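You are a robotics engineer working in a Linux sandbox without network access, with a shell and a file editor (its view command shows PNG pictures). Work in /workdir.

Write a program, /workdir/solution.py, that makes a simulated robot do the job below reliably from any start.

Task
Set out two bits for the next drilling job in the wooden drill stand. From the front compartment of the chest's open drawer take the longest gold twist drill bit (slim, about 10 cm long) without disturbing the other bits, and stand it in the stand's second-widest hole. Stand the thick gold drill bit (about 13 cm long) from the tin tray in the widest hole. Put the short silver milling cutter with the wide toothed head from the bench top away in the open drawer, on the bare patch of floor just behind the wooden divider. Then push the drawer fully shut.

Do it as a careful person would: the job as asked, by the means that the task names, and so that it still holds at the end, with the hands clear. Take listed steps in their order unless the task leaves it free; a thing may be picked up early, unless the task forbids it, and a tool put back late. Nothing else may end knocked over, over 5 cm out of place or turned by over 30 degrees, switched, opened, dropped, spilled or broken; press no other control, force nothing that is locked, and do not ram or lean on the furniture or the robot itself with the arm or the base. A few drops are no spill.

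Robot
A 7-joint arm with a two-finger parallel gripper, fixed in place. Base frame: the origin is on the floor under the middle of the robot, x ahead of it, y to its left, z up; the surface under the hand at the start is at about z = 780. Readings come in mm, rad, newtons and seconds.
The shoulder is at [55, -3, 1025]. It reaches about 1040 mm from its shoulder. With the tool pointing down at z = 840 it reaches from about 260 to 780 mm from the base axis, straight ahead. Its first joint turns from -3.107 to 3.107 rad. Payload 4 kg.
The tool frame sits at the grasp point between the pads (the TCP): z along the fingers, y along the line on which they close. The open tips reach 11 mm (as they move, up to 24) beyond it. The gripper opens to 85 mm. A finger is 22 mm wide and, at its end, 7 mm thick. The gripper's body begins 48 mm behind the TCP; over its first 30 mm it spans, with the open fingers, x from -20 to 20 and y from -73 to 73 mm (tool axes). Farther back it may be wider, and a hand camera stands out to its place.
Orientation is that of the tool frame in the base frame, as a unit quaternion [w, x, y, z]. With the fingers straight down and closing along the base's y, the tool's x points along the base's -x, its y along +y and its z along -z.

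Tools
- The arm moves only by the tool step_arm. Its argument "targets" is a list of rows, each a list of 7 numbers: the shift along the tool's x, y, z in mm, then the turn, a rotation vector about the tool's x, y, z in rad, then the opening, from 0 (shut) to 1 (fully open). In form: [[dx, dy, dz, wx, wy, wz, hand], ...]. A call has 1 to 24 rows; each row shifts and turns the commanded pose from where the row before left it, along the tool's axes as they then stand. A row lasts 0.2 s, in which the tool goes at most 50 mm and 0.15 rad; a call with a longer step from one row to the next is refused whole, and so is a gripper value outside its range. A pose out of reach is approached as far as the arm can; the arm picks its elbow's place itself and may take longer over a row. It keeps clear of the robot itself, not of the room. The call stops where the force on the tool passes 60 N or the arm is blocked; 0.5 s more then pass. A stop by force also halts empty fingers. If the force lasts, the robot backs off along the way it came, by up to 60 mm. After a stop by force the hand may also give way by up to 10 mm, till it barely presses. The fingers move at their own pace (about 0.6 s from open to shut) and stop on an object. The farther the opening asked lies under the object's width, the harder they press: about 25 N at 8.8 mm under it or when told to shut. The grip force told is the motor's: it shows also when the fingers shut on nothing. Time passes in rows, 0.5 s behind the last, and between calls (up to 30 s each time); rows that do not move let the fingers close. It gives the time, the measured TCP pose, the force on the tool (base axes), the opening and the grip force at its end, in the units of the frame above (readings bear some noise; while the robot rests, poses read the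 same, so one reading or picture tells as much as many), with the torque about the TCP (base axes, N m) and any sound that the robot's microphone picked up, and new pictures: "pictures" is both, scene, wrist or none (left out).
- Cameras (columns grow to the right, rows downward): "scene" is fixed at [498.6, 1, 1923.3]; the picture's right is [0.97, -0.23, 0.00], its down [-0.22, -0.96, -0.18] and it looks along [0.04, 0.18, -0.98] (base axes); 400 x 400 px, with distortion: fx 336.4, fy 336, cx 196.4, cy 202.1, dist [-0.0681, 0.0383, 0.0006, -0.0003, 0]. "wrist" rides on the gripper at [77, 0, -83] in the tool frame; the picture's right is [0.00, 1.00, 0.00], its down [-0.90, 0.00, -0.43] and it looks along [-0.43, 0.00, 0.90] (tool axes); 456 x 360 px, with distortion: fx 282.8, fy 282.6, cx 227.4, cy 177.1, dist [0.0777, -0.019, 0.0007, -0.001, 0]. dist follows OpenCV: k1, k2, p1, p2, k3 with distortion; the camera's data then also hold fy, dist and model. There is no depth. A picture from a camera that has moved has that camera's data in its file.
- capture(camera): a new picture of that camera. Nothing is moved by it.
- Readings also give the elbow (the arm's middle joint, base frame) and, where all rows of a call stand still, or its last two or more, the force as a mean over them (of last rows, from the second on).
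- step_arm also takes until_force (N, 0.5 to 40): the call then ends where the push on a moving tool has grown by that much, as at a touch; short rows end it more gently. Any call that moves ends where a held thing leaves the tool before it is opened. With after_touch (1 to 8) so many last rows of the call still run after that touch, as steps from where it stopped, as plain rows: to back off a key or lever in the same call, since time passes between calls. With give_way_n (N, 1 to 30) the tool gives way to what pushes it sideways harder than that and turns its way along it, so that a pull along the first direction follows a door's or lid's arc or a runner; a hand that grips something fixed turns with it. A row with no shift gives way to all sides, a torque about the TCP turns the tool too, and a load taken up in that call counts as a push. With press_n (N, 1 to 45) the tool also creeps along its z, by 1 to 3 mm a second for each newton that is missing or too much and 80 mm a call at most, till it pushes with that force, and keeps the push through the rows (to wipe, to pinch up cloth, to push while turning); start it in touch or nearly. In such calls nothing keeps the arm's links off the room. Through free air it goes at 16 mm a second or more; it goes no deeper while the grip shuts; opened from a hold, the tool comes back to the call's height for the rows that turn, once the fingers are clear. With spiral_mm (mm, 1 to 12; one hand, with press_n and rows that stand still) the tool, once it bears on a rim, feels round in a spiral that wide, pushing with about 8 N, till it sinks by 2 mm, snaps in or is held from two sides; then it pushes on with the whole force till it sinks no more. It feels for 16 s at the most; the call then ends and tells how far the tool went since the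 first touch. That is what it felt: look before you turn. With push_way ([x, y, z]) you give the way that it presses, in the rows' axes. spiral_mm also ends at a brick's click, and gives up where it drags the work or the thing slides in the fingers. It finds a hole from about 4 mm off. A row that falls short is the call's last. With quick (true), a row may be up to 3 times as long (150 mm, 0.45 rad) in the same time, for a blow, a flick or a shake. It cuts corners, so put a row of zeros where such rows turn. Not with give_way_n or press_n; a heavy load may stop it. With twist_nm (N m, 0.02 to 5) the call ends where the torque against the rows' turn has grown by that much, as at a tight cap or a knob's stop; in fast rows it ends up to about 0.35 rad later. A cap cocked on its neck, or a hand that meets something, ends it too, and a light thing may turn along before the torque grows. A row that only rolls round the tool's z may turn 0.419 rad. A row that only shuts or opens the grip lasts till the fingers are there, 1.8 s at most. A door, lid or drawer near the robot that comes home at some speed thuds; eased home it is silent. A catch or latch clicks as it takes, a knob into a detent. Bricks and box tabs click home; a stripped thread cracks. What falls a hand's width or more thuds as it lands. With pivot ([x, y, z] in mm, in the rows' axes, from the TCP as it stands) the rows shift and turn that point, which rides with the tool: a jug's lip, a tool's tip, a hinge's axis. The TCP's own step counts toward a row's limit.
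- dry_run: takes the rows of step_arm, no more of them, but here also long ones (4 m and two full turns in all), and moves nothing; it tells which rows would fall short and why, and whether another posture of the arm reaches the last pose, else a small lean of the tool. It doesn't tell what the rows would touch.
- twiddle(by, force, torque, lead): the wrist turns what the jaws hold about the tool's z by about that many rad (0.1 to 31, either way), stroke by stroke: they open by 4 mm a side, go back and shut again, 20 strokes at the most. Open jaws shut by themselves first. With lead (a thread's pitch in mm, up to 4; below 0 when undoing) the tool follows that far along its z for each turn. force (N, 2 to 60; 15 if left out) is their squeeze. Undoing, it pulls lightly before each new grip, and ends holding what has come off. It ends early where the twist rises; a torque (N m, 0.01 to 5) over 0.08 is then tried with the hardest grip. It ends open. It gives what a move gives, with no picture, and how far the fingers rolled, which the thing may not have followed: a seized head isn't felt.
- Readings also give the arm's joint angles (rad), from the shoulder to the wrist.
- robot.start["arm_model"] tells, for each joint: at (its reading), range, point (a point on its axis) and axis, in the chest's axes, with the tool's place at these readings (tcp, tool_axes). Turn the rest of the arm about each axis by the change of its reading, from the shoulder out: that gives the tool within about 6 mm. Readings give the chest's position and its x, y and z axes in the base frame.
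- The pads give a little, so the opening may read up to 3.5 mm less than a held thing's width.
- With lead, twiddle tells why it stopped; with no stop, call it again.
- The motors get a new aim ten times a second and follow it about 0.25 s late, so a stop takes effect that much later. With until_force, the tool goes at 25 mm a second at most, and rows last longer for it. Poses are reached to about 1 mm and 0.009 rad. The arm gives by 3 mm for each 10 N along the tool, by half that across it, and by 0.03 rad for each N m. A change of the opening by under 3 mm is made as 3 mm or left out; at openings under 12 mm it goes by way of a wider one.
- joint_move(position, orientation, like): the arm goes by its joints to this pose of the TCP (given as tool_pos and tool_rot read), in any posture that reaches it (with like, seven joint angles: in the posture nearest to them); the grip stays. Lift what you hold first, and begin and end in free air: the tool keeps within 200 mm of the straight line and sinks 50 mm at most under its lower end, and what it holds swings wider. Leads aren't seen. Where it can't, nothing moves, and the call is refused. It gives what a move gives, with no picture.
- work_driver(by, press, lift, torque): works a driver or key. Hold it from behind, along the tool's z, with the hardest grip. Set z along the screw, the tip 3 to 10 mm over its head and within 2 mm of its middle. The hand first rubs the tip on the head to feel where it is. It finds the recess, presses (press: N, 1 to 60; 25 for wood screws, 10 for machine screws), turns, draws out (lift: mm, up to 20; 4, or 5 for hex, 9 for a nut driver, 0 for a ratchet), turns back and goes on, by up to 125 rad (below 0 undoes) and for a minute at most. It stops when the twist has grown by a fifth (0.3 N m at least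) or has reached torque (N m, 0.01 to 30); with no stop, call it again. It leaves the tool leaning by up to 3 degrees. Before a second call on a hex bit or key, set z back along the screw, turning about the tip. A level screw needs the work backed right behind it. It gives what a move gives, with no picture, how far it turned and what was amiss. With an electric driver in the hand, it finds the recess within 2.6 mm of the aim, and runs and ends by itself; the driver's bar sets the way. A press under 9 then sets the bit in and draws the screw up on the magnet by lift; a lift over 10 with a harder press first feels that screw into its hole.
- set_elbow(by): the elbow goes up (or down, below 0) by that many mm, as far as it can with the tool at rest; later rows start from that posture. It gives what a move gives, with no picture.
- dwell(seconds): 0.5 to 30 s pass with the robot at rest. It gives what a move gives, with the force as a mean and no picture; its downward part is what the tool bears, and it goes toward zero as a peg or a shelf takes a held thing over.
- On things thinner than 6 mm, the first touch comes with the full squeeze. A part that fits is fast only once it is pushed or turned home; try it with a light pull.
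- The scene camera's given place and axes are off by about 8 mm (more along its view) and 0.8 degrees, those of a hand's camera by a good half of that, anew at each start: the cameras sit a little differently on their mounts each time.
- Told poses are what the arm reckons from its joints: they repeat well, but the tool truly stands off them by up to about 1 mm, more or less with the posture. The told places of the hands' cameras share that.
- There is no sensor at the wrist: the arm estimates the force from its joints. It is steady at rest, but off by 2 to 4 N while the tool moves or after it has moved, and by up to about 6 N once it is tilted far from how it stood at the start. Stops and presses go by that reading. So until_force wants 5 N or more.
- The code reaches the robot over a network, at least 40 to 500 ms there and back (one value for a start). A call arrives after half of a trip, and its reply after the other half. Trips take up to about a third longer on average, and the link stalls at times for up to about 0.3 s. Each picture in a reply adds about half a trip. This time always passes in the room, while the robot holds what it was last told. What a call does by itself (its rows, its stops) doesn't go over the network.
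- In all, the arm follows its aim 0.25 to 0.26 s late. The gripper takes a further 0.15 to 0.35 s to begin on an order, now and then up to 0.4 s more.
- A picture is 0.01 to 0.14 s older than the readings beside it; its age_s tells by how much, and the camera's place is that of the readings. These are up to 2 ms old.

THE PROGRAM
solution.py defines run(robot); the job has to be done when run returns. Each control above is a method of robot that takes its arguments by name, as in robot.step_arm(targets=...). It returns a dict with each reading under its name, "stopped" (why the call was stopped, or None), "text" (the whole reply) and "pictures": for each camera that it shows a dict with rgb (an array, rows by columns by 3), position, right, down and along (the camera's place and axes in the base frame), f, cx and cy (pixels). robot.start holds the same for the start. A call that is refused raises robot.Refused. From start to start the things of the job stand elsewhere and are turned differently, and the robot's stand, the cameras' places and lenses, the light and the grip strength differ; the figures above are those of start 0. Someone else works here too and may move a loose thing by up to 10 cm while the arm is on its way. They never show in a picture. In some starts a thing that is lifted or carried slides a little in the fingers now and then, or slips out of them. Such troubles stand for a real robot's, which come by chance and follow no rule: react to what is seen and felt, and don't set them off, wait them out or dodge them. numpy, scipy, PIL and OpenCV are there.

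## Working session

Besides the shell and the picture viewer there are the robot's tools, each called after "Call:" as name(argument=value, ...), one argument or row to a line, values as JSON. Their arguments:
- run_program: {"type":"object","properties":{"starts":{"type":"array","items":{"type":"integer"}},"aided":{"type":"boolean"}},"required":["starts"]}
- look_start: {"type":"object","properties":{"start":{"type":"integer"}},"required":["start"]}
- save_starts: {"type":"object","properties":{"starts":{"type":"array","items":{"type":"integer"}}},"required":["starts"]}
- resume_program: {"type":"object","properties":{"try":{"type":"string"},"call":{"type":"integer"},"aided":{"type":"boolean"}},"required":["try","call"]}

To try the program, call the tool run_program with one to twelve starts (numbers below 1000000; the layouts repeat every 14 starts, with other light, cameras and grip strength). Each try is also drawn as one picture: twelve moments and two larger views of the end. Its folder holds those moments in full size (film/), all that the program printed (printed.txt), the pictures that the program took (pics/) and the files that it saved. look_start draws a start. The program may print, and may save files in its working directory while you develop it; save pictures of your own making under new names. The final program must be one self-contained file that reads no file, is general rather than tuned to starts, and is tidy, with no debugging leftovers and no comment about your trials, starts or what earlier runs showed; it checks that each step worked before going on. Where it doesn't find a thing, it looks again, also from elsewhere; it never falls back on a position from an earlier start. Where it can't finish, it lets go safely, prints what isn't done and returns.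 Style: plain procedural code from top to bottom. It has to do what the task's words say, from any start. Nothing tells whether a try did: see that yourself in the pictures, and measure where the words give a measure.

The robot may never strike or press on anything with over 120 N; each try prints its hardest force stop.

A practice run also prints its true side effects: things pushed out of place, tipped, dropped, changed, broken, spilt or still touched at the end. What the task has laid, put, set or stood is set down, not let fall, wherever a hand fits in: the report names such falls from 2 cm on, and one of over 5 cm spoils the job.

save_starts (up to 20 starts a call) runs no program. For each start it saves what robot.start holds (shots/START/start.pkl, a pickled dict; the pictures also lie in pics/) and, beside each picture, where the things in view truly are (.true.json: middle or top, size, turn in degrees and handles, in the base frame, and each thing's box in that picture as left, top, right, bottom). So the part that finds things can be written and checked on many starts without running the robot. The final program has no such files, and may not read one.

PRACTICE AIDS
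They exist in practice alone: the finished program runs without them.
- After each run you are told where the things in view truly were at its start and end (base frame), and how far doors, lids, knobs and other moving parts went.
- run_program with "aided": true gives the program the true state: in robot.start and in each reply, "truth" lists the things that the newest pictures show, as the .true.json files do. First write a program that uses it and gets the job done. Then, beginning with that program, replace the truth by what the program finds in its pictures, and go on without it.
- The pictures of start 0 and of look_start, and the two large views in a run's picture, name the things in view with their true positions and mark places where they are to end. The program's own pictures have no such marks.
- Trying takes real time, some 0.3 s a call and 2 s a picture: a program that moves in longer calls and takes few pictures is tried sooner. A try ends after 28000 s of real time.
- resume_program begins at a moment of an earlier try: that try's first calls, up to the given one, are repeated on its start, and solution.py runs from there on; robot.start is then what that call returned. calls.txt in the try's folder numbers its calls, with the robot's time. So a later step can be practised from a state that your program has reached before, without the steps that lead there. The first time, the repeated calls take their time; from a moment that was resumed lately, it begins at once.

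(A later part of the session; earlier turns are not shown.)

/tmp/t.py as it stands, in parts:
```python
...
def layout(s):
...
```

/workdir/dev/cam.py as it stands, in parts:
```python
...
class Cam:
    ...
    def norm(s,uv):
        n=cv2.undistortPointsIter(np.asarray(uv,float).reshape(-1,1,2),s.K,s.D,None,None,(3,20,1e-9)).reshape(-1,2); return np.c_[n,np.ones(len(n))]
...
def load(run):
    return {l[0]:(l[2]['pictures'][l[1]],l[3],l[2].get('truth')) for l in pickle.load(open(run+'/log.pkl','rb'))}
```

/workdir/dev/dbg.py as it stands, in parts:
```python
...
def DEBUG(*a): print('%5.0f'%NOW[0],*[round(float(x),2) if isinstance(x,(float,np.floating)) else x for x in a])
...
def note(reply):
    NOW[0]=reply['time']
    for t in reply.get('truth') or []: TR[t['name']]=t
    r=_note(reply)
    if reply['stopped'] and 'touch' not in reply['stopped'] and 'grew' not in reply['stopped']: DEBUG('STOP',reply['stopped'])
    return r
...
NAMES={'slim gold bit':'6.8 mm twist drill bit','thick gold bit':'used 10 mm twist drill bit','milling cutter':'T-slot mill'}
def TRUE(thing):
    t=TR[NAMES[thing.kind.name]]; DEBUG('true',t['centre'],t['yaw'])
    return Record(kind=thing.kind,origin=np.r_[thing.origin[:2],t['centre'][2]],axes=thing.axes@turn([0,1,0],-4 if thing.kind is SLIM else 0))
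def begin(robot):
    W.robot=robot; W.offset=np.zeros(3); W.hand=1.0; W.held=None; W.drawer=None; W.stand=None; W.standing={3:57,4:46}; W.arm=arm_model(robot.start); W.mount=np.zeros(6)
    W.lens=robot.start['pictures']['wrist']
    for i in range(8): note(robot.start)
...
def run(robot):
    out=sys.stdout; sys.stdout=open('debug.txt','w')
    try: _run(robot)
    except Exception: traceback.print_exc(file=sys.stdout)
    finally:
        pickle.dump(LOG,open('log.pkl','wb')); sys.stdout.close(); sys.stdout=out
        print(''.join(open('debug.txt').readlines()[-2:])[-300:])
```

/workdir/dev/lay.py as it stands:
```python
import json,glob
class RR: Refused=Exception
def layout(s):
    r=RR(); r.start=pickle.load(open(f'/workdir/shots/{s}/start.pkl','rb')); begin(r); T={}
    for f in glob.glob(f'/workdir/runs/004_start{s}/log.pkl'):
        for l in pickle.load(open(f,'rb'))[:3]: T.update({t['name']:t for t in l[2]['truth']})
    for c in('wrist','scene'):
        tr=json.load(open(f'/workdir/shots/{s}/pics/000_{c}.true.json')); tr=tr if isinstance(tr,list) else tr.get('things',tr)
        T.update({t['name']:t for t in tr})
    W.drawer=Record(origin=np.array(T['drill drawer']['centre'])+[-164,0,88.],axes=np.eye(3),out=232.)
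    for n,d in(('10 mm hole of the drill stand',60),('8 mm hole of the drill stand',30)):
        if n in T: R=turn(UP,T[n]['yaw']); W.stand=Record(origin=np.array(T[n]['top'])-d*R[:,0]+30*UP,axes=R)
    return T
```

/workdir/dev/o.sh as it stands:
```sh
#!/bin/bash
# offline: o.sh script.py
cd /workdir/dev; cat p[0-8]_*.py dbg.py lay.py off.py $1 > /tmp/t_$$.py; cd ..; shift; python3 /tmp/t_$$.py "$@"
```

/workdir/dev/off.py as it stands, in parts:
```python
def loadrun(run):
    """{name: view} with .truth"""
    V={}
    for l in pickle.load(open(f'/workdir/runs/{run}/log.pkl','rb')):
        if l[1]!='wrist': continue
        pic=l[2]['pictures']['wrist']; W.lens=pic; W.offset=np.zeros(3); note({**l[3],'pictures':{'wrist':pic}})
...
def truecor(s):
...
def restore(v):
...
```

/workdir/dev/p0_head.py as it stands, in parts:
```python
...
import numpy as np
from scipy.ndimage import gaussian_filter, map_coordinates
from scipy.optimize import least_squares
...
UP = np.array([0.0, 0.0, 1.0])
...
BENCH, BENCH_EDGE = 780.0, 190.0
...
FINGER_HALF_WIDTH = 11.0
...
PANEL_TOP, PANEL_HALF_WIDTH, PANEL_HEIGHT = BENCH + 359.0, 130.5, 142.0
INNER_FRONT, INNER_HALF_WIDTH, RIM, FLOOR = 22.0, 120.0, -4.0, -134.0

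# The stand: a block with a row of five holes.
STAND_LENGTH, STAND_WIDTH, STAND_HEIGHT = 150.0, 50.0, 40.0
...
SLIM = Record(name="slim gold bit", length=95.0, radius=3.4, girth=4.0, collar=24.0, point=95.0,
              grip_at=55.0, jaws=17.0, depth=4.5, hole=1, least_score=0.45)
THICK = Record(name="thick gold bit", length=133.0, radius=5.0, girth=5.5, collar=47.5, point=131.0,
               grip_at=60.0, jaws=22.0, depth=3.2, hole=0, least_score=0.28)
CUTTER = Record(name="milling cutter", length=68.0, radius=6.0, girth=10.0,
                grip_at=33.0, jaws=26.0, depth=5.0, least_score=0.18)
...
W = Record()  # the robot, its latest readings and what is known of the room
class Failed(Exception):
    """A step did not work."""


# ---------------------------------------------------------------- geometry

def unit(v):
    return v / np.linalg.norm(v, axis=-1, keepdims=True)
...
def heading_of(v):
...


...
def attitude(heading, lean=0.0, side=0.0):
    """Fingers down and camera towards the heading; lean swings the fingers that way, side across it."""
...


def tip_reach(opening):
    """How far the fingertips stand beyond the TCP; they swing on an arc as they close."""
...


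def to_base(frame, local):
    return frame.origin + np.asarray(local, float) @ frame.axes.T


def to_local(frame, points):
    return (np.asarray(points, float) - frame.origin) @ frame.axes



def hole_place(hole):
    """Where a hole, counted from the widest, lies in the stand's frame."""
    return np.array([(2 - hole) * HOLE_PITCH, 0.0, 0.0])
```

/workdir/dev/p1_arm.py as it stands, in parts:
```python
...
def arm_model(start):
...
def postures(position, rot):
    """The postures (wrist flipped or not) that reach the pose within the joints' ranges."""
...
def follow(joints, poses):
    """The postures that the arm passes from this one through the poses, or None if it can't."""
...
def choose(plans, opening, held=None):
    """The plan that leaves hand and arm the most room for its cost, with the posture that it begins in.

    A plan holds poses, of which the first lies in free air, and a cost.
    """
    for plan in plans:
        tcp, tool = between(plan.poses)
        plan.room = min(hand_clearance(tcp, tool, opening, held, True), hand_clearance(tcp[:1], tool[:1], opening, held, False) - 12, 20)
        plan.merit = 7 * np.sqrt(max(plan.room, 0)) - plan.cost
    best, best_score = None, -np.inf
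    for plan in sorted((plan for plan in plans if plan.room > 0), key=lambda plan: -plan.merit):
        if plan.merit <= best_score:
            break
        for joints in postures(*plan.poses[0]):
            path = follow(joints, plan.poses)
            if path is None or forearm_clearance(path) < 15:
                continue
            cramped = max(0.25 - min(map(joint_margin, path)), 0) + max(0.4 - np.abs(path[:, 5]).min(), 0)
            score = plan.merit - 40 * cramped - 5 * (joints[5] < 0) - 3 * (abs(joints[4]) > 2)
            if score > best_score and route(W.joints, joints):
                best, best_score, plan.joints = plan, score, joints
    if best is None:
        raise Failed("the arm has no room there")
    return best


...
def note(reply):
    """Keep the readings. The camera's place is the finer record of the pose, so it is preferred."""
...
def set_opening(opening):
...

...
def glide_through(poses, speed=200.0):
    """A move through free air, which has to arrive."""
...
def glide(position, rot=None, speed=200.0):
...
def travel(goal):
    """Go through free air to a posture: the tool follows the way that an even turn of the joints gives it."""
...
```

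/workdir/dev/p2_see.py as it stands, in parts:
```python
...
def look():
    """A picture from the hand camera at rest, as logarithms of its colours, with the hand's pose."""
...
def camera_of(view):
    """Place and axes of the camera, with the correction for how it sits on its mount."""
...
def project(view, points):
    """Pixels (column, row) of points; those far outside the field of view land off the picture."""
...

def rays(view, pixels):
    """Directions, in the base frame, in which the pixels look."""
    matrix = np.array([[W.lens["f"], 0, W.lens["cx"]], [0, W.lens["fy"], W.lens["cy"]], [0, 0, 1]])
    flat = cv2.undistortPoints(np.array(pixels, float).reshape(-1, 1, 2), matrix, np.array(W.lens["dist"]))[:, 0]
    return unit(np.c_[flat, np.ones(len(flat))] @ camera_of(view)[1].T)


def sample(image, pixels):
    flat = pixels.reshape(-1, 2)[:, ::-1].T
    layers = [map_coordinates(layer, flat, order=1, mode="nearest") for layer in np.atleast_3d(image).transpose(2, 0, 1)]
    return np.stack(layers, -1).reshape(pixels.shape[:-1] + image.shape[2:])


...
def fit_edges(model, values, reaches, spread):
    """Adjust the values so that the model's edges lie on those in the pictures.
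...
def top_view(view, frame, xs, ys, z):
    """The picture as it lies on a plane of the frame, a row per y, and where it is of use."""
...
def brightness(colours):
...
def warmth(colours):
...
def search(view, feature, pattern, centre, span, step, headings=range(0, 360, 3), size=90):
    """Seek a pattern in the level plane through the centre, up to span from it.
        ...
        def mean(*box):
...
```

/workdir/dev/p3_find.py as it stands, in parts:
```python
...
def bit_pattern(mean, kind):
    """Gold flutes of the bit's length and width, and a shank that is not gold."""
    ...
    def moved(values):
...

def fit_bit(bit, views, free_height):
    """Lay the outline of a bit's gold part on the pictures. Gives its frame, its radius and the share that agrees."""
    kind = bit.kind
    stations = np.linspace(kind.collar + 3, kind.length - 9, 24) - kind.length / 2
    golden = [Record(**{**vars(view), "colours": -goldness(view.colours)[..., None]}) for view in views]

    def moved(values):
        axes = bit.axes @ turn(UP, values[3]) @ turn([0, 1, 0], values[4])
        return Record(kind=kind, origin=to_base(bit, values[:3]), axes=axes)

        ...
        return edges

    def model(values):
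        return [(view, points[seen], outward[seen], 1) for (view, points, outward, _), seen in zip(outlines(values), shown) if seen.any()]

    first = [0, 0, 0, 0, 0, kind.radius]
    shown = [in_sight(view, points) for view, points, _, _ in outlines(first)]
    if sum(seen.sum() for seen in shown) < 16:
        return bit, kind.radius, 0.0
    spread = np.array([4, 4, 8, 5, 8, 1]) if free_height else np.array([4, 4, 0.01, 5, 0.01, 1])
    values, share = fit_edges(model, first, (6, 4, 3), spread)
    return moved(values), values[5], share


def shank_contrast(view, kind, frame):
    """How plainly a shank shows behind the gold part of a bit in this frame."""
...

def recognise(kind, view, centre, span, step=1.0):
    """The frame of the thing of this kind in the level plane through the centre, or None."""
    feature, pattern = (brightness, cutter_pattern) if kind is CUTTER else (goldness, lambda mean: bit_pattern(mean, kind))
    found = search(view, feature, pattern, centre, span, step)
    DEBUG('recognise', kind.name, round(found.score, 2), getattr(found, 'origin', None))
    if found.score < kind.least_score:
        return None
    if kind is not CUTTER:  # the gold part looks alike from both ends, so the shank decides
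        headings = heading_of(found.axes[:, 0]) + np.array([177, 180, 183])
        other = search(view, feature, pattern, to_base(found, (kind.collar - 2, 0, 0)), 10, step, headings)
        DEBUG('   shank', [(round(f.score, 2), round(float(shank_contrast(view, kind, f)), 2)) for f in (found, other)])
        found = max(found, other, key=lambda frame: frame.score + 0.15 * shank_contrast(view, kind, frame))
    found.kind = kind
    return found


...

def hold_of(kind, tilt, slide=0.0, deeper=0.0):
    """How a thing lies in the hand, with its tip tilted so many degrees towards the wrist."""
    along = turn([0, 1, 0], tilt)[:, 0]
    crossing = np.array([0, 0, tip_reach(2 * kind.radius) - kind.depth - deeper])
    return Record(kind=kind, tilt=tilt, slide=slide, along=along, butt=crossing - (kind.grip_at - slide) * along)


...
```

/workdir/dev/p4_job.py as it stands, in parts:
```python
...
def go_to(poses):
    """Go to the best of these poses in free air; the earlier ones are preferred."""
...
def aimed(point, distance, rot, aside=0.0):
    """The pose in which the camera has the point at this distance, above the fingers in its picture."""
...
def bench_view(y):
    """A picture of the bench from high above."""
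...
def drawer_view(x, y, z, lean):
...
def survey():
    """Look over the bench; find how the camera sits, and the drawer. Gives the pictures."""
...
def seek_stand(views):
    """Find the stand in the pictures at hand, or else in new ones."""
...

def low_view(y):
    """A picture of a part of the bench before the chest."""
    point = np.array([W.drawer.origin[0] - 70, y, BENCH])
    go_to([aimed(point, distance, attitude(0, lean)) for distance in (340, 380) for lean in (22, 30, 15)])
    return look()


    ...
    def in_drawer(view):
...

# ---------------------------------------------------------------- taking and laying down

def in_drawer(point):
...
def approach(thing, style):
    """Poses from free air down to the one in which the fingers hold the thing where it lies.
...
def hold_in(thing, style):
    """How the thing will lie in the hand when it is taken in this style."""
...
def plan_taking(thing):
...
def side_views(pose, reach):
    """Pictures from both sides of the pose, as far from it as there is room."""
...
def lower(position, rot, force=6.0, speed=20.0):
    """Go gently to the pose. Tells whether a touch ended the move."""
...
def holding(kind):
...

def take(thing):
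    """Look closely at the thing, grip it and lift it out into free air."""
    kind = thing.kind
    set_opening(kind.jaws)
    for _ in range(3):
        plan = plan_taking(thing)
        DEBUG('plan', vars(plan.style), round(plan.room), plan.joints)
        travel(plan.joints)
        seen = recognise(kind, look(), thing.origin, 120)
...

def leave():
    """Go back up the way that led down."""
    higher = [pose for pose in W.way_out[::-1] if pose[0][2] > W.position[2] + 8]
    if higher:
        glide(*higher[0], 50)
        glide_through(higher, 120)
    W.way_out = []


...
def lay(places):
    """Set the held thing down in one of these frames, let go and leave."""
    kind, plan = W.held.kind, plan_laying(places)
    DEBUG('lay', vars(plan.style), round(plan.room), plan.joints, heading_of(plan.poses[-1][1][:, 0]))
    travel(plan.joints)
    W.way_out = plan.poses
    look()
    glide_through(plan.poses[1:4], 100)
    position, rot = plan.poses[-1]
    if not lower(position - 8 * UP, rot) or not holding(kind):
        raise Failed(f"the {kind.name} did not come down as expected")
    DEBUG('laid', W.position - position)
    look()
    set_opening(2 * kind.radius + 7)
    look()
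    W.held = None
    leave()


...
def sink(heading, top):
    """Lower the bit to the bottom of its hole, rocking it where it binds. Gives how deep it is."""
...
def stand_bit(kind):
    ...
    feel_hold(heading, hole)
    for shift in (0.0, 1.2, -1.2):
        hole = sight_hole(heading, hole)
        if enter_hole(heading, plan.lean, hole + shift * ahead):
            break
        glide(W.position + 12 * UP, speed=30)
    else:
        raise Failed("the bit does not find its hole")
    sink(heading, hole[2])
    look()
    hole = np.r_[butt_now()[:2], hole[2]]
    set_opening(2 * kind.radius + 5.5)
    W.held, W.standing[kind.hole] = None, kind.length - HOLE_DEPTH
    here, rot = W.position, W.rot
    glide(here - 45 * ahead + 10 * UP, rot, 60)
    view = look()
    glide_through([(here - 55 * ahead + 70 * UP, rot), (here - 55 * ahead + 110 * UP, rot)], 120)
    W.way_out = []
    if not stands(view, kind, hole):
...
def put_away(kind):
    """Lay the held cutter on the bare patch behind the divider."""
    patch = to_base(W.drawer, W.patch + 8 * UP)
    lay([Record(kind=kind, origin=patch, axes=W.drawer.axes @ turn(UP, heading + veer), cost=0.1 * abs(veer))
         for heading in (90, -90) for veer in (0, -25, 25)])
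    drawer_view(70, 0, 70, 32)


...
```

View /workdir/dev/tmp.png

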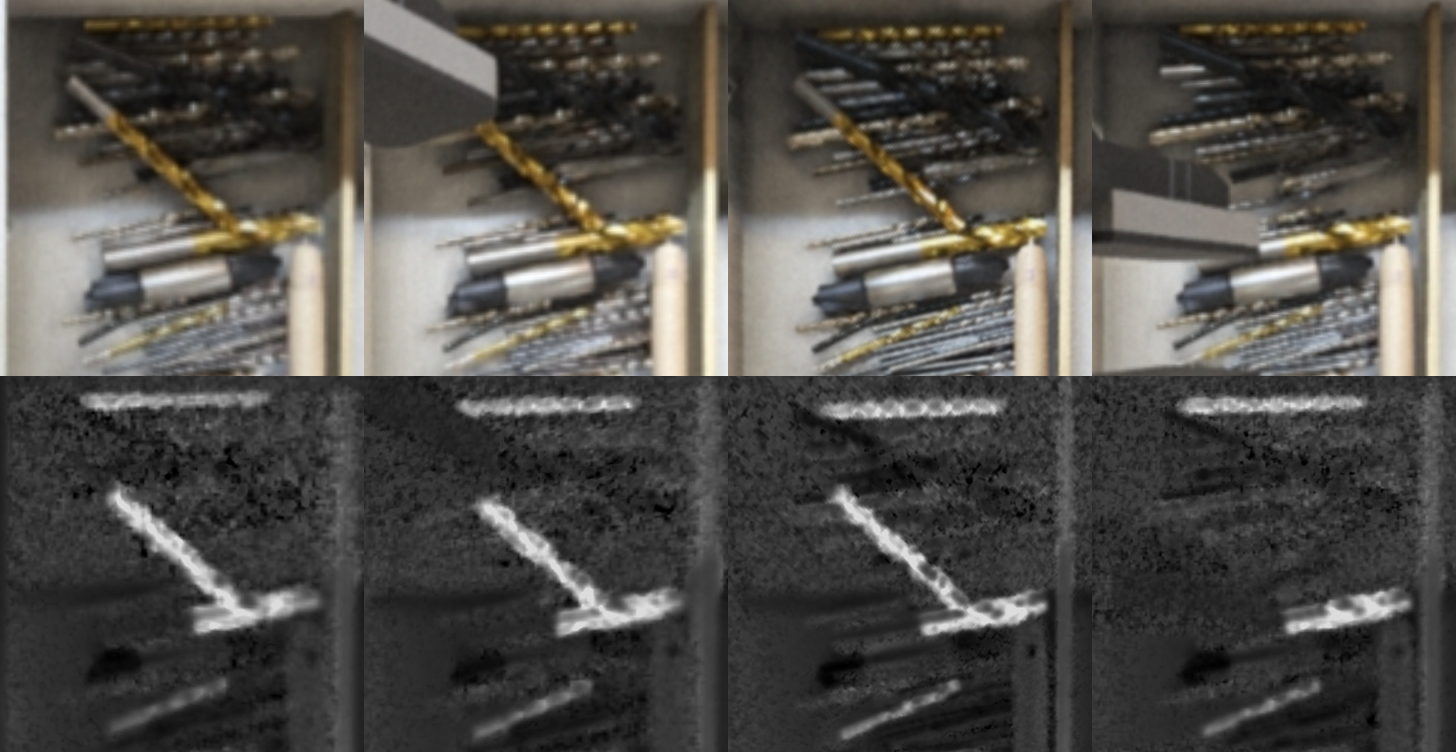

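```bash
cd /workdir/dev; cat > t6.py <<'E'
layout(0)
def width(view,kind,frame):
    ys=np.arange(-9,9.1,0.25)
    c,u=top_view(view,frame,np.arange(kind.collar+4,kind.length-20)-kind.length/2,ys,0.0)
    g=(np.exp(c[...,0])+np.exp(c[...,1])-2*np.exp(c[...,2])).mean(1); g-=np.percentile(g,20)
    return round(float((g>g.max()/2).sum()*0.25),2), round(float(g.clip(0).sum()*0.25/g.max()),2)
for run,names in [('004_start%d'%s,['dr0','dr1','dr2','dr3']) for s in (0,5,9,11)]+[('023_start0',['03_drawer_view','04_drawer_view','05_take'])]:
    V=loadrun(run); s=int(run.split('start')[1]); layout(s); d=W.drawer
    W.lens=pickle.load(open(f'/workdir/runs/{run}/log.pkl','rb'))[0][2]['pictures']['wrist']; W.mount=truecor(s)
    for n in names:
        v=V[n]; v.held=None; out=[]
        for c in ((81,61),(82,112)):
            f=search(v,goldness,lambda m:bit_pattern(m,SLIM),to_base(d,(*c,FLOOR+10)),20,1.0)
            if f.score>0: out.append((round(f.score,2),width(v,SLIM,f),round(float(shank_contrast(v,SLIM,f)),2)))
        print(run,n,round(np.linalg.norm(camera_of(v)[0]-to_base(d,(81,61,FLOOR)))),out)
E
./o.sh t6.py
```

```text
004_start0 dr0 369 [(0.62, (6.75, 6.7), 2.24), (0.46, (5.0, 5.74), 0.56)]
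004_start0 dr1 392 [(0.16, (11.75, 10.34), 1.09), (0.31, (5.0, 5.07), 0.74)]
004_start0 dr2 295 [(0.65, (6.75, 6.58), 1.52), (0.51, (4.5, 4.61), 0.5)]
004_start0 dr3 280 [(0.69, (6.25, 6.46), 2.09), (0.61, (4.5, 5.29), 0.67)]
004_start5 dr0 369 [(0.69, (6.5, 6.61), 2.46), (0.51, (4.5, 5.83), 0.7)]
004_start5 dr1 394 [(0.19, (8.5, 8.61), 1.48), (0.27, (4.5, 4.97), 1.23)]
004_start5 dr2 296 [(0.72, (6.5, 6.5), 1.84), (0.46, (4.5, 4.62), 0.6)]
004_start5 dr3 280 [(0.72, (6.25, 6.32), 2.17), (0.65, (4.25, 5.02), 0.59)]
004_start9 dr0 374 [(0.7, (6.25, 6.47), 2.72), (0.46, (4.75, 5.03), 0.8)]
004_start9 dr1 401 [(0.36, (6.75, 6.81), 0.92), (0.34, (4.75, 5.33), 1.05)]
004_start9 dr2 303 [(0.72, (6.5, 6.5), 1.93), (0.6, (4.5, 5.05), 0.45)]
004_start9 dr3 285 [(0.72, (6.25, 6.29), 2.13), (0.62, (4.75, 5.03), 0.58)]
004_start11 dr0 376 [(0.62, (6.5, 6.6), 2.32), (0.43, (6.5, 7.55), 0.49)]
004_start11 dr1 401 [(0.37, (7.25, 7.2), 1.17), (0.4, (5.0, 5.19), 0.45)]
004_start11 dr2 301 [(0.64, (6.25, 6.35), 1.62), (0.48, (4.5, 4.88), 0.48)]
004_start11 dr3 286 [(0.7, (6.25, 6.21), 1.96), (0.64, (4.5, 5.17), 0.75)]
023_start0 03_drawer_view 377 [(0.63, (6.75, 7.01), 2.36), (0.42, (5.25, 6.07), 0.74)]
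023_start0 04_drawer_view 367 [(0.55, (6.5, 6.72), 0.07), (0.26, (4.75, 4.96), 1.63)]
023_start0 05_take 294 [(0.59, (6.5, 6.61), 1.53), (0.55, (5.0, 5.66), 0.36)]
```

```bash
cd /workdir/dev; cp p4_job.py /tmp/p4_old.py; python3 - <<'E'
import re
s=open('p2_see.py').read()
a=s.index('def rays('); b=s.index('def sample(')
s=s[:a]+s[b:]
open('p2_see.py','w').write(s)

s=open('p3_find.py').read()
a=s.index('def recognise('); b=s.index('def hold_of(')
s=s[:a]+'''def gold_width(view, kind, frame):
    """How wide the gold part of a bit in this frame is."""
    xs = np.arange(kind.collar + 4, kind.length - 20) - kind.length / 2
    colours, _ = top_view(view, frame, xs, np.arange(-kind.radius - 6, kind.radius + 6.1, 0.25), 0.0)
    yellow = (np.exp(colours) @ [1, 1, -2]).mean(1)
    return 0.25 * np.sum(yellow > (yellow.max() + np.percentile(yellow, 20)) / 2)


def painted_out(view, kind, frame):
    """The view with a grey stroke over the thing in this frame."""
    ends = project(view, to_base(frame, [(s * kind.length / 2, 0, 0) for s in (-1, 1)]))
    thickness = int(np.linalg.norm(ends[1] - ends[0]) * 9 / kind.length) + 1
    colours = cv2.line(view.colours.copy(), *ends.astype(int).tolist(), [float(view.colours.mean())] * 3, thickness)
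    return Record(**{**vars(view), "colours": colours})


def match(kind, view, centre, span, step, headings=range(0, 360, 3)):
    """The frame in the level plane through the centre that best fits a thing of this kind, with its score."""
    feature, pattern = (brightness, cutter_pattern) if kind is CUTTER else (goldness, lambda mean: bit_pattern(mean, kind))
    return Record(kind=kind, **vars(search(view, feature, pattern, centre, span, step, headings)))


def recognise(kind, view, centre, span, step=1.0):
    """The frame of the thing of this kind in the level plane through the centre, or None."""
    for _ in range(3):
        found = match(kind, view, centre, span, step)
        DEBUG('recognise', kind.name, round(found.score, 2), getattr(found, 'origin', None))
        if found.score < kind.least_score:
            break
        if kind is CUTTER:
            return found
        blur = np.linalg.norm(found.origin - camera_of(view)[0]) / 150
        DEBUG('   width', gold_width(view, kind, found))
        if 1.62 * kind.radius < gold_width(view, kind, found) < 2 * kind.radius + blur:
            # The gold part looks alike from both ends, so the shank decides.
            headings = heading_of(found.axes[:, 0]) + np.array([177, 180, 183])
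            other = match(kind, view, to_base(found, (kind.collar - 2, 0, 0)), 10, step, headings)
            DEBUG('   shank', [(round(f.score, 2), round(float(shank_contrast(view, kind, f)), 2)) for f in (found, other)])
            return max(found, other, key=lambda frame: frame.score + 0.15 * shank_contrast(view, kind, frame))
        view = painted_out(view, kind, found)
    return None


def bare_floor(view, first, last):
    """For each mm across the drawer, from right to left, whether its floor is bare between these two depths."""
    colours, usable = top_view(view, W.drawer, np.arange(first, last), ACROSS, FLOOR + 3)
    grey = brightness(colours)
    texture = np.abs(gaussian_filter(grey, 1) - gaussian_filter(grey, 4))
    return np.percentile(np.where(usable, texture, 1), 80, axis=1) < 0.04


def find_patch(view):
    """The middle of the bare floor just behind the divider, in the drawer's frame."""
    xs = np.arange(90, 215, 1.0)
    wood = warmth(top_view(view, W.drawer, xs, ACROSS, FLOOR + 19)[0])
    divider = xs[4 + np.percentile(2 * wood[:, 4:-4] - wood[:, :-8] - wood[:, 8:], 30, axis=0).argmax()]
    room = distance_transform_edt(np.pad(bare_floor(view, divider + 14, divider + 58), 1))[1:-1]
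    DEBUG('patch', divider, ACROSS[room.argmax()], room.max())
    if room.max() < 30:
        raise Failed("there is no bare patch behind the divider")
    return np.array([divider + 37, ACROSS[room.argmax()], FLOOR])


'''+s[b:]
s=s.replace('"""Lay the outline of a bit\'s gold part on the pictures. Gives its frame, its radius and the share that agrees."""','"""Lay the outline of a bit\'s gold part on the pictures. Gives its frame; its height takes two of them."""')
s=s.replace('def fit_bit(bit, views, free_height):','def fit_bit(bit, views):')
s=s.replace('        return bit, kind.radius, 0.0\n','        return bit\n')
s=s.replace('if free_height else np.array','if len(views) > 1 else np.array')
s=s.replace('''    values, share = fit_edges(model, first, (6, 4, 3), spread)
    return moved(values), values[5], share
''','''    values, share = fit_edges(model, first, (6, 4, 3), spread)
    DEBUG('fit', len(views), values, share)
    return moved(values)
''')
open('p3_find.py','w').write(s)

s=open('p0_head.py').read()
s=s.replace('from scipy.ndimage import gaussian_filter, map_coordinates','from scipy.ndimage import distance_transform_edt, gaussian_filter, map_coordinates')
s=s.replace('22.0, 120.0, -4.0, -134.0\n','22.0, 120.0, -4.0, -134.0\nACROSS = np.arange(-112.0, 113.0)\n')
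s=s.replace('jaws=17.0, depth=4.5','jaws=17.0, depth=3.5')
s=s.replace('@ frame.axes\n\n\n\ndef hole_place','@ frame.axes\n\n\ndef hole_place').replace('0.0, 0.0])\n\n# ----','0.0, 0.0])\n\n\n# ----')
open('p0_head.py','w').write(s)

s=open('p4_job.py').read()
a=s.index('def low_view('); b=s.index('# ---------------------------------------------------------------- taking and laying down')
s=s[:a]+'''def low_view(x, y):
    """A picture of the bench round that place, or None if the arm has no room for it."""
    point = np.array([x, y, BENCH])
    try:
        go_to([aimed(point, distance, attitude(0, lean)) for distance in (340, 380, 450) for lean in (22, 30, 15)])
    except NoRoom:
        return None
    return look()


def spot(kind, view):
    """Seek the thing in a picture: in the drawer if the camera is close above that, else on the bench."""
    if view is None:
        return None
    x, y, z = to_local(W.drawer, view.origin)
    if x > -20 and abs(y) < 100 and z < 180:
        return recognise(kind, view, to_base(W.drawer, (110, 0, FLOOR + 10)), 140)
    step = 2.0 if view.origin[2] > BENCH + 400 else 1.25
    return recognise(kind, view, np.array([view.origin[0] + 60, view.origin[1], BENCH + kind.radius + 2]), 180 * step, step)


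def fresh_views(kind, near):
    """Yield new pictures of the drawer's inside and of the bench, those of the nearest places first."""
    front, middle = W.drawer.origin[:2]
    places = [(front - 70, middle + shift) for shift in (-60, 180, -300, 400, -520)] + [(front + 110, middle + shift) for shift in (-320, 320)]
    if kind is not CUTTER:
        places.append((front + 80, middle))
    for x, y in sorted(places, key=lambda place: np.linalg.norm(place - near[:2])):
        yield drawer_view(65, 0, 60, 28) if y == middle else low_view(x, y)
    for shift in (0, -300, 300):
        yield bench_view(middle + shift)


def sightings(kind, views, near):
    """The places where the thing seems to lie: in the pictures at hand, then in new ones."""
    return filter(None, (spot(kind, view) for view in itertools.chain(views, fresh_views(kind, near))))


'''+s[b:]

a=s.index('def take('); b=s.index('def leave(')
s=s[:a]+'''def come_over(thing):
    """Go over the thing and find it again from there. Gives its frame and the style in which to take it."""
    for _ in range(4):
        plan = plan_taking(thing)
        DEBUG('plan', vars(plan.style), round(plan.room), plan.joints)
        travel(plan.joints)
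        seen = recognise(thing.kind, look(), thing.origin, 130)
        if seen is None:
            raise Failed(f"the {thing.kind.name} is not where it seemed to be")
        if np.linalg.norm(seen.origin - thing.origin) < 10 and seen.axes[:, 0] @ thing.axes[:, 0] > 0.985:
            return seen, plan.style
        thing = seen
    raise Failed(f"the {thing.kind.name} keeps moving")


def last_look(thing):
    """With the fingers just above the thing, see that it still lies there, and exactly where."""
    kind, view = thing.kind, look()
    seen = match(kind, view, thing.origin, 12, 0.6, heading_of(thing.axes[:, 0]) + np.arange(-12, 13, 2))
    DEBUG('last look', seen.score, to_local(thing, seen.origin), heading_of(thing.axes.T @ seen.axes[:, 0]))
    if seen.score < 0.7 * kind.least_score or abs(to_local(thing, seen.origin)[1]) > 5:
        raise Failed(f"the {kind.name} has been moved")
    return thing if kind is CUTTER else fit_bit(thing, [view])


def take(thing):
    """Look closely at the thing, grip it and lift it out into free air."""
    kind = thing.kind
    set_opening(kind.jaws)
    thing, style = come_over(thing)
    W.way_out = approach(thing, style)
    if kind is not CUTTER:
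        thing = fit_bit(thing, side_views(W.way_out[0], 80))
        W.way_out = approach(thing, style)
    glide_through(W.way_out[1:4], 100)
    thing = last_look(thing)
    TRUE(thing)
    W.way_out = approach(thing, style)
    position, rot = W.way_out[-1]
    glide(position + 12 * UP, rot, 60)
    if lower(position - (0 if in_drawer(position) else 7) * UP, rot):
        DEBUG('touched', W.position - position)
        glide(W.position + 0.7 * UP, rot)
    set_opening(0)
    DEBUG('grip', W.position - position, W.opening)
    if not holding(kind):
        set_opening(kind.jaws)
        raise Failed(f"the fingers missed the {kind.name}")
    W.held, W.source = hold_in(thing, style), thing
    leave()
    if not holding(kind):
        raise Failed(f"the {kind.name} slipped out")


'''+s[b:]
s=s.replace('''    W.way_out = plan.poses
    look()
''','''    W.way_out = plan.poses
''').replace('''    look()
    set_opening(2 * kind.radius + 7)
    look()
''','''    glide(W.position + 0.7 * UP)
    set_opening(2 * kind.radius + 7)
''')
s=s.replace('''    sink(heading, hole[2])
    look()
''','''    sink(heading, hole[2])
''')
a=s.index('    drawer_view(70, 0, 70, 32)')
s=s[:a]+'''    bare = bare_floor(drawer_view(70, 0, 70, 32), W.patch[0] - 25, W.patch[0] + 25)
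    DEBUG('covered', np.sum(~bare[np.abs(ACROSS - W.patch[1]) < 40]))
    if np.sum(~bare[np.abs(ACROSS - W.patch[1]) < 40]) < 40:
        raise Failed("the cutter does not lie on the patch")


def pushing(depth, style):
    """The pose in which the edge of the shut fingertips is where the panel is, pushed in by so much."""
    lean = style.first + (style.last - style.first) * max(depth, 0) / W.drawer.out
    rot = W.drawer.axes @ attitude(style.heading, lean)
    return to_base(W.drawer, (depth, 0, -20)) - rot @ (FINGER_HALF_WIDTH, 0, tip_reach(0)), rot


def pushed_in():
    return to_local(W.drawer, W.position + W.rot @ (FINGER_HALF_WIDTH, 0, tip_reach(0)))[0]


def plan_pushing():
    plans = []
    for heading, first, last in itertools.product((0, -15, 15, -30, 30), (55, 50, 45, 40), (62, 56)):
        style = Record(heading=heading, first=first, last=last)
        poses = [pushing(depth, style) for depth in (-55, -20, *np.linspace(0, W.drawer.out, 6))]
        if any(follow(joints, poses) is not None for joints in postures(*poses[0])):
            plans.append(Record(poses=poses[:2], style=style, cost=0.1 * (abs(heading) + 117 - first - last)))
    return choose(plans, 0.0)


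def shut_drawer():
    """Push the drawer home with the shut fingers on its panel, above the handle."""
    set_opening(0)
    out, plan = W.drawer.out, plan_pushing()
    DEBUG('push', vars(plan.style), plan.room, plan.joints)
    travel(plan.joints)
    glide(*plan.poses[1], 60)
    for depth, speed, force in ((out - 15, 25, 40), (out + 20, 8, 25), (out + 25, 8, 40)):
        stopped = lower(*pushing(depth, plan.style), force, speed)
        DEBUG('pushed', depth, stopped, pushed_in(), W.force, W.joints)
        shut = stopped and pushed_in() > out - 6
        if shut:
            break
    glide(*pushing(pushed_in() - 70, plan.style), 60)
    if not shut:
        raise Failed("the drawer does not go fully in")


# ---------------------------------------------------------------- the job

def recover():
    """After a step has failed, go back into free air. Tells whether the hand has lost what it held."""
    lost = False
    if W.held is not None:
        set_opening(0)
        lost = not holding(W.held.kind)
    if lost:
        W.held = None
    leave()
    return lost


def fetch_and_place(kind, place, views, near):
    """Find the thing, take it and put it in its place; after a mishap, go on from how things then are."""
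    seen = sightings(kind, views, near)
    for _ in range(9):
        thing = W.held or next(seen, None)
        if thing is None:
            raise Failed(f"the {kind.name} is not to be found")
        try:
            if W.held is None:
                take(thing)
            return place(kind)
        except Failed as failure:
            print(f"Trying again: {failure}.")
            where = W.position
            if recover():
                seen = sightings(kind, [], where)
    raise Failed(f"no try with the {kind.name} worked")


def let_go():
    """Put back what the hand still holds."""
    try:
        recover()
        if W.held is not None:
            lay([Record(**vars(W.source), cost=0.0)])
    except Failed as failure:
        print(f"The hand could not get clear: {failure}.")


def run(robot):
    W.robot, W.arm, W.lens = robot, arm_model(robot.start), robot.start["pictures"]["wrist"]
    W.offset, W.mount, W.hand = np.zeros(3), np.zeros(6), 1.0
    W.held = W.drawer = W.stand = None
    W.standing, W.way_out = {3: 57.0, 4: 46.0}, []
    note(robot.start)
    undone = ["stand the slim bit", "stand the thick bit", "put the cutter away", "shut the drawer"]
    try:
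        bench_views, drawer_views = survey()
        seek_stand(bench_views[::-1])
        W.patch = find_patch(drawer_views[-1])
        for kind, place, views, near in ((SLIM, stand_bit, drawer_views, (80, 0, 0)), (THICK, stand_bit, bench_views, (100, -300, 0)),
                                         (CUTTER, put_away, [], (-100, -50, 0))):
            fetch_and_place(kind, place, views, to_base(W.drawer, near))
            undone.pop(0)
        shut_drawer()
        print("Done.")
    except Failed as failure:
        let_go()
        print(f"Stopped because {failure}. Not done: {', '.join(undone)}.")
'''
open('p4_job.py','w').write(s)

s=open('p0_head.py').read()
s=s.replace('''    """A step did not work."""
''','''    """A step did not work."""


class NoRoom(Failed):
    """The arm cannot get there, or not clear of the room."""
''')
open('p0_head.py','w').write(s)
s=open('p1_arm.py').read()
s=s.replace('raise Failed("the arm has no room there")','raise NoRoom("the arm has no room there")')
open('p1_arm.py','w').write(s)

s=open('dbg.py').read()
a=s.index('def TRUE('); b=s.index('def begin(')
s=s[:a]+'''def TRUE(thing):
    t=TR.get(NAMES[thing.kind.name])
    if t: DEBUG('true',t['centre'],t['yaw'],'in found frame',to_local(thing,t['centre']),(t['yaw']-heading_of(thing.axes[:,0])+180)%360-180)
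'''+s[b:]
s=s.replace("""if reply['stopped'] and 'touch' not in reply['stopped'] and 'grew' not in reply['stopped']: DEBUG('STOP',reply['stopped'])""","""if reply['stopped'] and 'as was asked' not in reply['stopped']: DEBUG('STOP',reply['stopped'][:120],W.position)
    for line in reply.get('text','').split('\\n'):
        if 'sound' in line.lower() or 'heard' in line.lower(): DEBUG('SOUND',line[:120])""")
s=s.replace("print(''.join(open('debug.txt').readlines()[-2:])[-300:])","print(''.join(l for l in open('debug.txt') if not l.startswith(' '))[-400:])")
open('dbg.py','w').write(s)
E
cat > t7.py <<'E'
import time
for s in range(14):
    T=layout(s); W.joints=np.array([0.4,0.4,0,1.0,0.1,1.4,0]); W.standing={3:57,4:46,1:65,0:103}; W.opening=0; W.held=None
    try: p=plan_pushing(); print(s,W.drawer.origin[:2],vars(p.style),round(p.room),p.joints.round(2), follow(p.joints,[pushing(d,p.style) for d in (0,60,120,180,232)])[-1])
    except Failed as e: print(s,e)
V=loadrun('023_start0'); restore(V['05_take'])
for n,k in (('03_drawer_view',SLIM),('04_drawer_view',SLIM),('39_drawer_view',SLIM),('39_drawer_view',THICK),('00_bench_view',THICK),('01_bench_view',THICK),('02_bench_view',THICK),('19_take',THICK),('19_take',SLIM),('33_low_view',CUTTER)):
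    print(n); V[n].held=None; spot(k,V[n])
W.patch=find_patch(V['04_drawer_view'])
for n in ('04_drawer_view','39_drawer_view'): print(np.sum(~bare_floor(V[n],W.patch[0]-25,W.patch[0]+25)[np.abs(ACROSS - W.patch[1]) < 40]))
E
./o.sh t7.py; ./build.sh p0_head.py p1_arm.py p2_see.py p3_find.py p4_job.py dbg.py
```

```text
0 [475. 200.] {'heading': 0, 'first': 40, 'last': 62} 15 [ 0.97 -0.15  0.    1.96  0.68  1.01 -1.24] [ 0.52  0.31  0.    1.79  1.53  0.45 -1.79]
1 [475. 250.] {'heading': 0, 'first': 40, 'last': 62} 15 [ 1.06 -0.05  0.    1.87  0.7   1.06 -1.34] [ 0.62  0.37  0.    1.7   1.44  0.54 -1.74]
2 [475. 200.] {'heading': 0, 'first': 40, 'last': 62} 15 [ 0.97 -0.15  0.    1.96  0.68  1.01 -1.24] [ 0.52  0.31  0.    1.79  1.53  0.45 -1.79]
3 [475. 250.] {'heading': 0, 'first': 40, 'last': 62} 15 [ 1.06 -0.05  0.    1.87  0.7   1.06 -1.34] [ 0.62  0.37  0.    1.7   1.44  0.55 -1.74]
4 [475. 200.] {'heading': 0, 'first': 40, 'last': 62} 15 [ 0.97 -0.15  0.    1.96  0.68  1.01 -1.24] [ 0.52  0.31  0.    1.79  1.53  0.46 -1.79]
5 [475. 250.] {'heading': 0, 'first': 40, 'last': 62} 15 [ 1.06 -0.05  0.    1.87  0.7   1.06 -1.34] [ 0.62  0.37  0.    1.7   1.44  0.55 -1.74]
6 [475. 150.] {'heading': 0, 'first': 40, 'last': 62} 15 [ 0.83 -0.25  0.    2.03  0.62  0.95 -1.09] [ 0.41  0.27  0.    1.86  1.64  0.36 -1.85]
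7 [475. 150.] {'heading': 0, 'first': 40, 'last': 62} 15 [ 0.82 -0.25  0.    2.03  0.62  0.95 -1.09] [ 0.41  0.27  0.    1.86  1.64  0.36 -1.85]
8 [525. 150.] {'heading': 0, 'first': 40, 'last': 62} 15 [ 0.67 -0.16  0.    1.96  0.57  0.84 -0.95] [ 0.36  0.36  0.    1.71  1.53  0.32 -1.7 ]
9 [475. 250.] {'heading': 0, 'first': 40, 'last': 62} 15 [ 1.07 -0.05  0.    1.87  0.7   1.06 -1.34] [ 0.62  0.37  0.    1.7   1.44  0.55 -1.74]
10 [475. 100.] {'heading': 0, 'first': 40, 'last': 62} 15 [ 0.62 -0.34  0.    2.08  0.51  0.87 -0.85] [ 0.28  0.23  0.    1.91  1.81  0.25 -1.95]
11 [525. 150.] {'heading': 0, 'first': 40, 'last': 62} 15 [ 0.67 -0.16  0.    1.96  0.57  0.84 -0.95] [ 0.36  0.36  0.    1.71  1.53  0.32 -1.71]
12 [525. 150.] {'heading': 0, 'first': 40, 'last': 62} 15 [ 0.67 -0.16  0.    1.96  0.57  0.84 -0.95] [ 0.36  0.36  0.    1.71  1.53  0.32 -1.7 ]
13 [525. 250.] {'heading': 0, 'first': 40, 'last': 62} 15 [ 0.92  0.02  0.    1.8   0.67  0.97 -1.21] [ 0.56  0.46  0.    1.56  1.36  0.5  -1.62]
03_drawer_view
  303 recognise slim gold bit 0.62 [ 558.31  260.88 1015.  ]
  303    width 7.0
  303    shank [(0.62, 2.42), (0.55, 1.06)]
04_drawer_view
  303 recognise slim gold bit 0.57 [ 563.58  254.78 1015.  ]
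  303    width 6.75
  303    shank [(0.57, 0.08), (0.53, 1.22)]
39_drawer_view
  303 recognise slim gold bit 0.54 [ 556.9   312.25 1015.  ]
  303    width 4.5
  303 recognise slim gold bit 0.27 [ 595.77  225.08 1015.  ]
39_drawer_view
  303 recognise thick gold bit 0.32 [ 551.97  311.68 1015.  ]
  303    width 4.75
  303 recognise thick gold bit 0.24 [ 600.45  227.09 1015.  ]
00_bench_view
  303 recognise thick gold bit 0.33 [ 592.89 -158.34  787.  ]
  303    width 9.25
  303    shank [(0.33, 0.3), (0.31, 1.15)]
01_bench_view
  303 recognise thick gold bit 0.39 [ 592.77 -155.5   787.  ]
  303    width 9.0
  303    shank [(0.39, 0.09), (0.34, 1.1)]
02_bench_view
  303 recognise thick gold bit 0.26 [189.3  123.76 787.  ]
19_take
  303 recognise thick gold bit 0.72 [ 585.08 -111.81  787.  ]
  303    width 8.25
  303    shank [(0.72, 2.63), (0.62, 1.1)]
19_take
  303 recognise slim gold bit 0.8 [ 585.35 -114.3   785.4 ]
  303    width 8.25
  303    shank [(0.8, 2.39), (0.49, 0.73)]
33_low_view
  303 recognise milling cutter 0.31 [338.9  144.24 788.  ]
  303 patch 160.0 -35.0 48.0
0
73
1476 ../solution.py
```

```bash
cd /workdir/dev; python3 - <<'E'
s=open('p0_head.py').read()
s=s.replace("hole=1, least_score=0.45)","hole=1, least_score=0.45, gold_widths=(5.6, 7.6))")
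s=s.replace("hole=0, least_score=0.28)","hole=0, least_score=0.28, gold_widths=(7.3, 12.0))")
open('p0_head.py','w').write(s)
s=open('p3_find.py').read()
s=s.replace("blur = np.linalg.norm(found.origin - camera_of(view)[0]) / 150","blur = max(np.linalg.norm(found.origin - camera_of(view)[0]) - 280, 0) / 200")
s=s.replace("if 1.62 * kind.radius < gold_width(view, kind, found) < 2 * kind.radius + blur:","if kind.gold_widths[0] < gold_width(view, kind, found) < kind.gold_widths[1] + blur:")
open('p3_find.py','w').write(s)
s=open('p4_job.py').read()
a=s.index('def pushing('); b=s.index('def pushed_in(')
s=s[:a]+'''def pushing(depth, heading):
    """The pose in which the edge of the shut fingertips is where the panel is when pushed in by so much.

    The hand leans farther back as it nears the chest, to keep clear of the handle above.
    """
    rot = W.drawer.axes @ attitude(heading, 42 + 20 * max(depth, 0) / W.drawer.out)
    return to_base(W.drawer, (depth, 0, -20)) - rot @ (FINGER_HALF_WIDTH, 0, tip_reach(0)), rot


'''+s[b:]
a=s.index('def plan_pushing('); b=s.index('def shut_drawer(')
s=s[:a]+s[b:]
s=s.replace('''    out, plan = W.drawer.out, plan_pushing()
    DEBUG('push', vars(plan.style), plan.room, plan.joints)
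''','''    out = W.drawer.out
    plan = choose([Record(poses=[pushing(depth, heading) for depth in (-55, -20)], heading=heading, cost=0.2 * abs(heading))
                   for heading in (0, -15, 15, -30, 30)], 0.0)
    DEBUG('push', plan.heading, plan.room, plan.joints)
''').replace('pushing(depth, plan.style)','pushing(depth, plan.heading)').replace('- 70, plan.style)','- 70, plan.heading)')
open('p4_job.py','w').write(s)
E
./build.sh p0_head.py p1_arm.py p2_see.py p3_find.py p4_job.py dbg.py
```

```text
1470 ../solution.py
```

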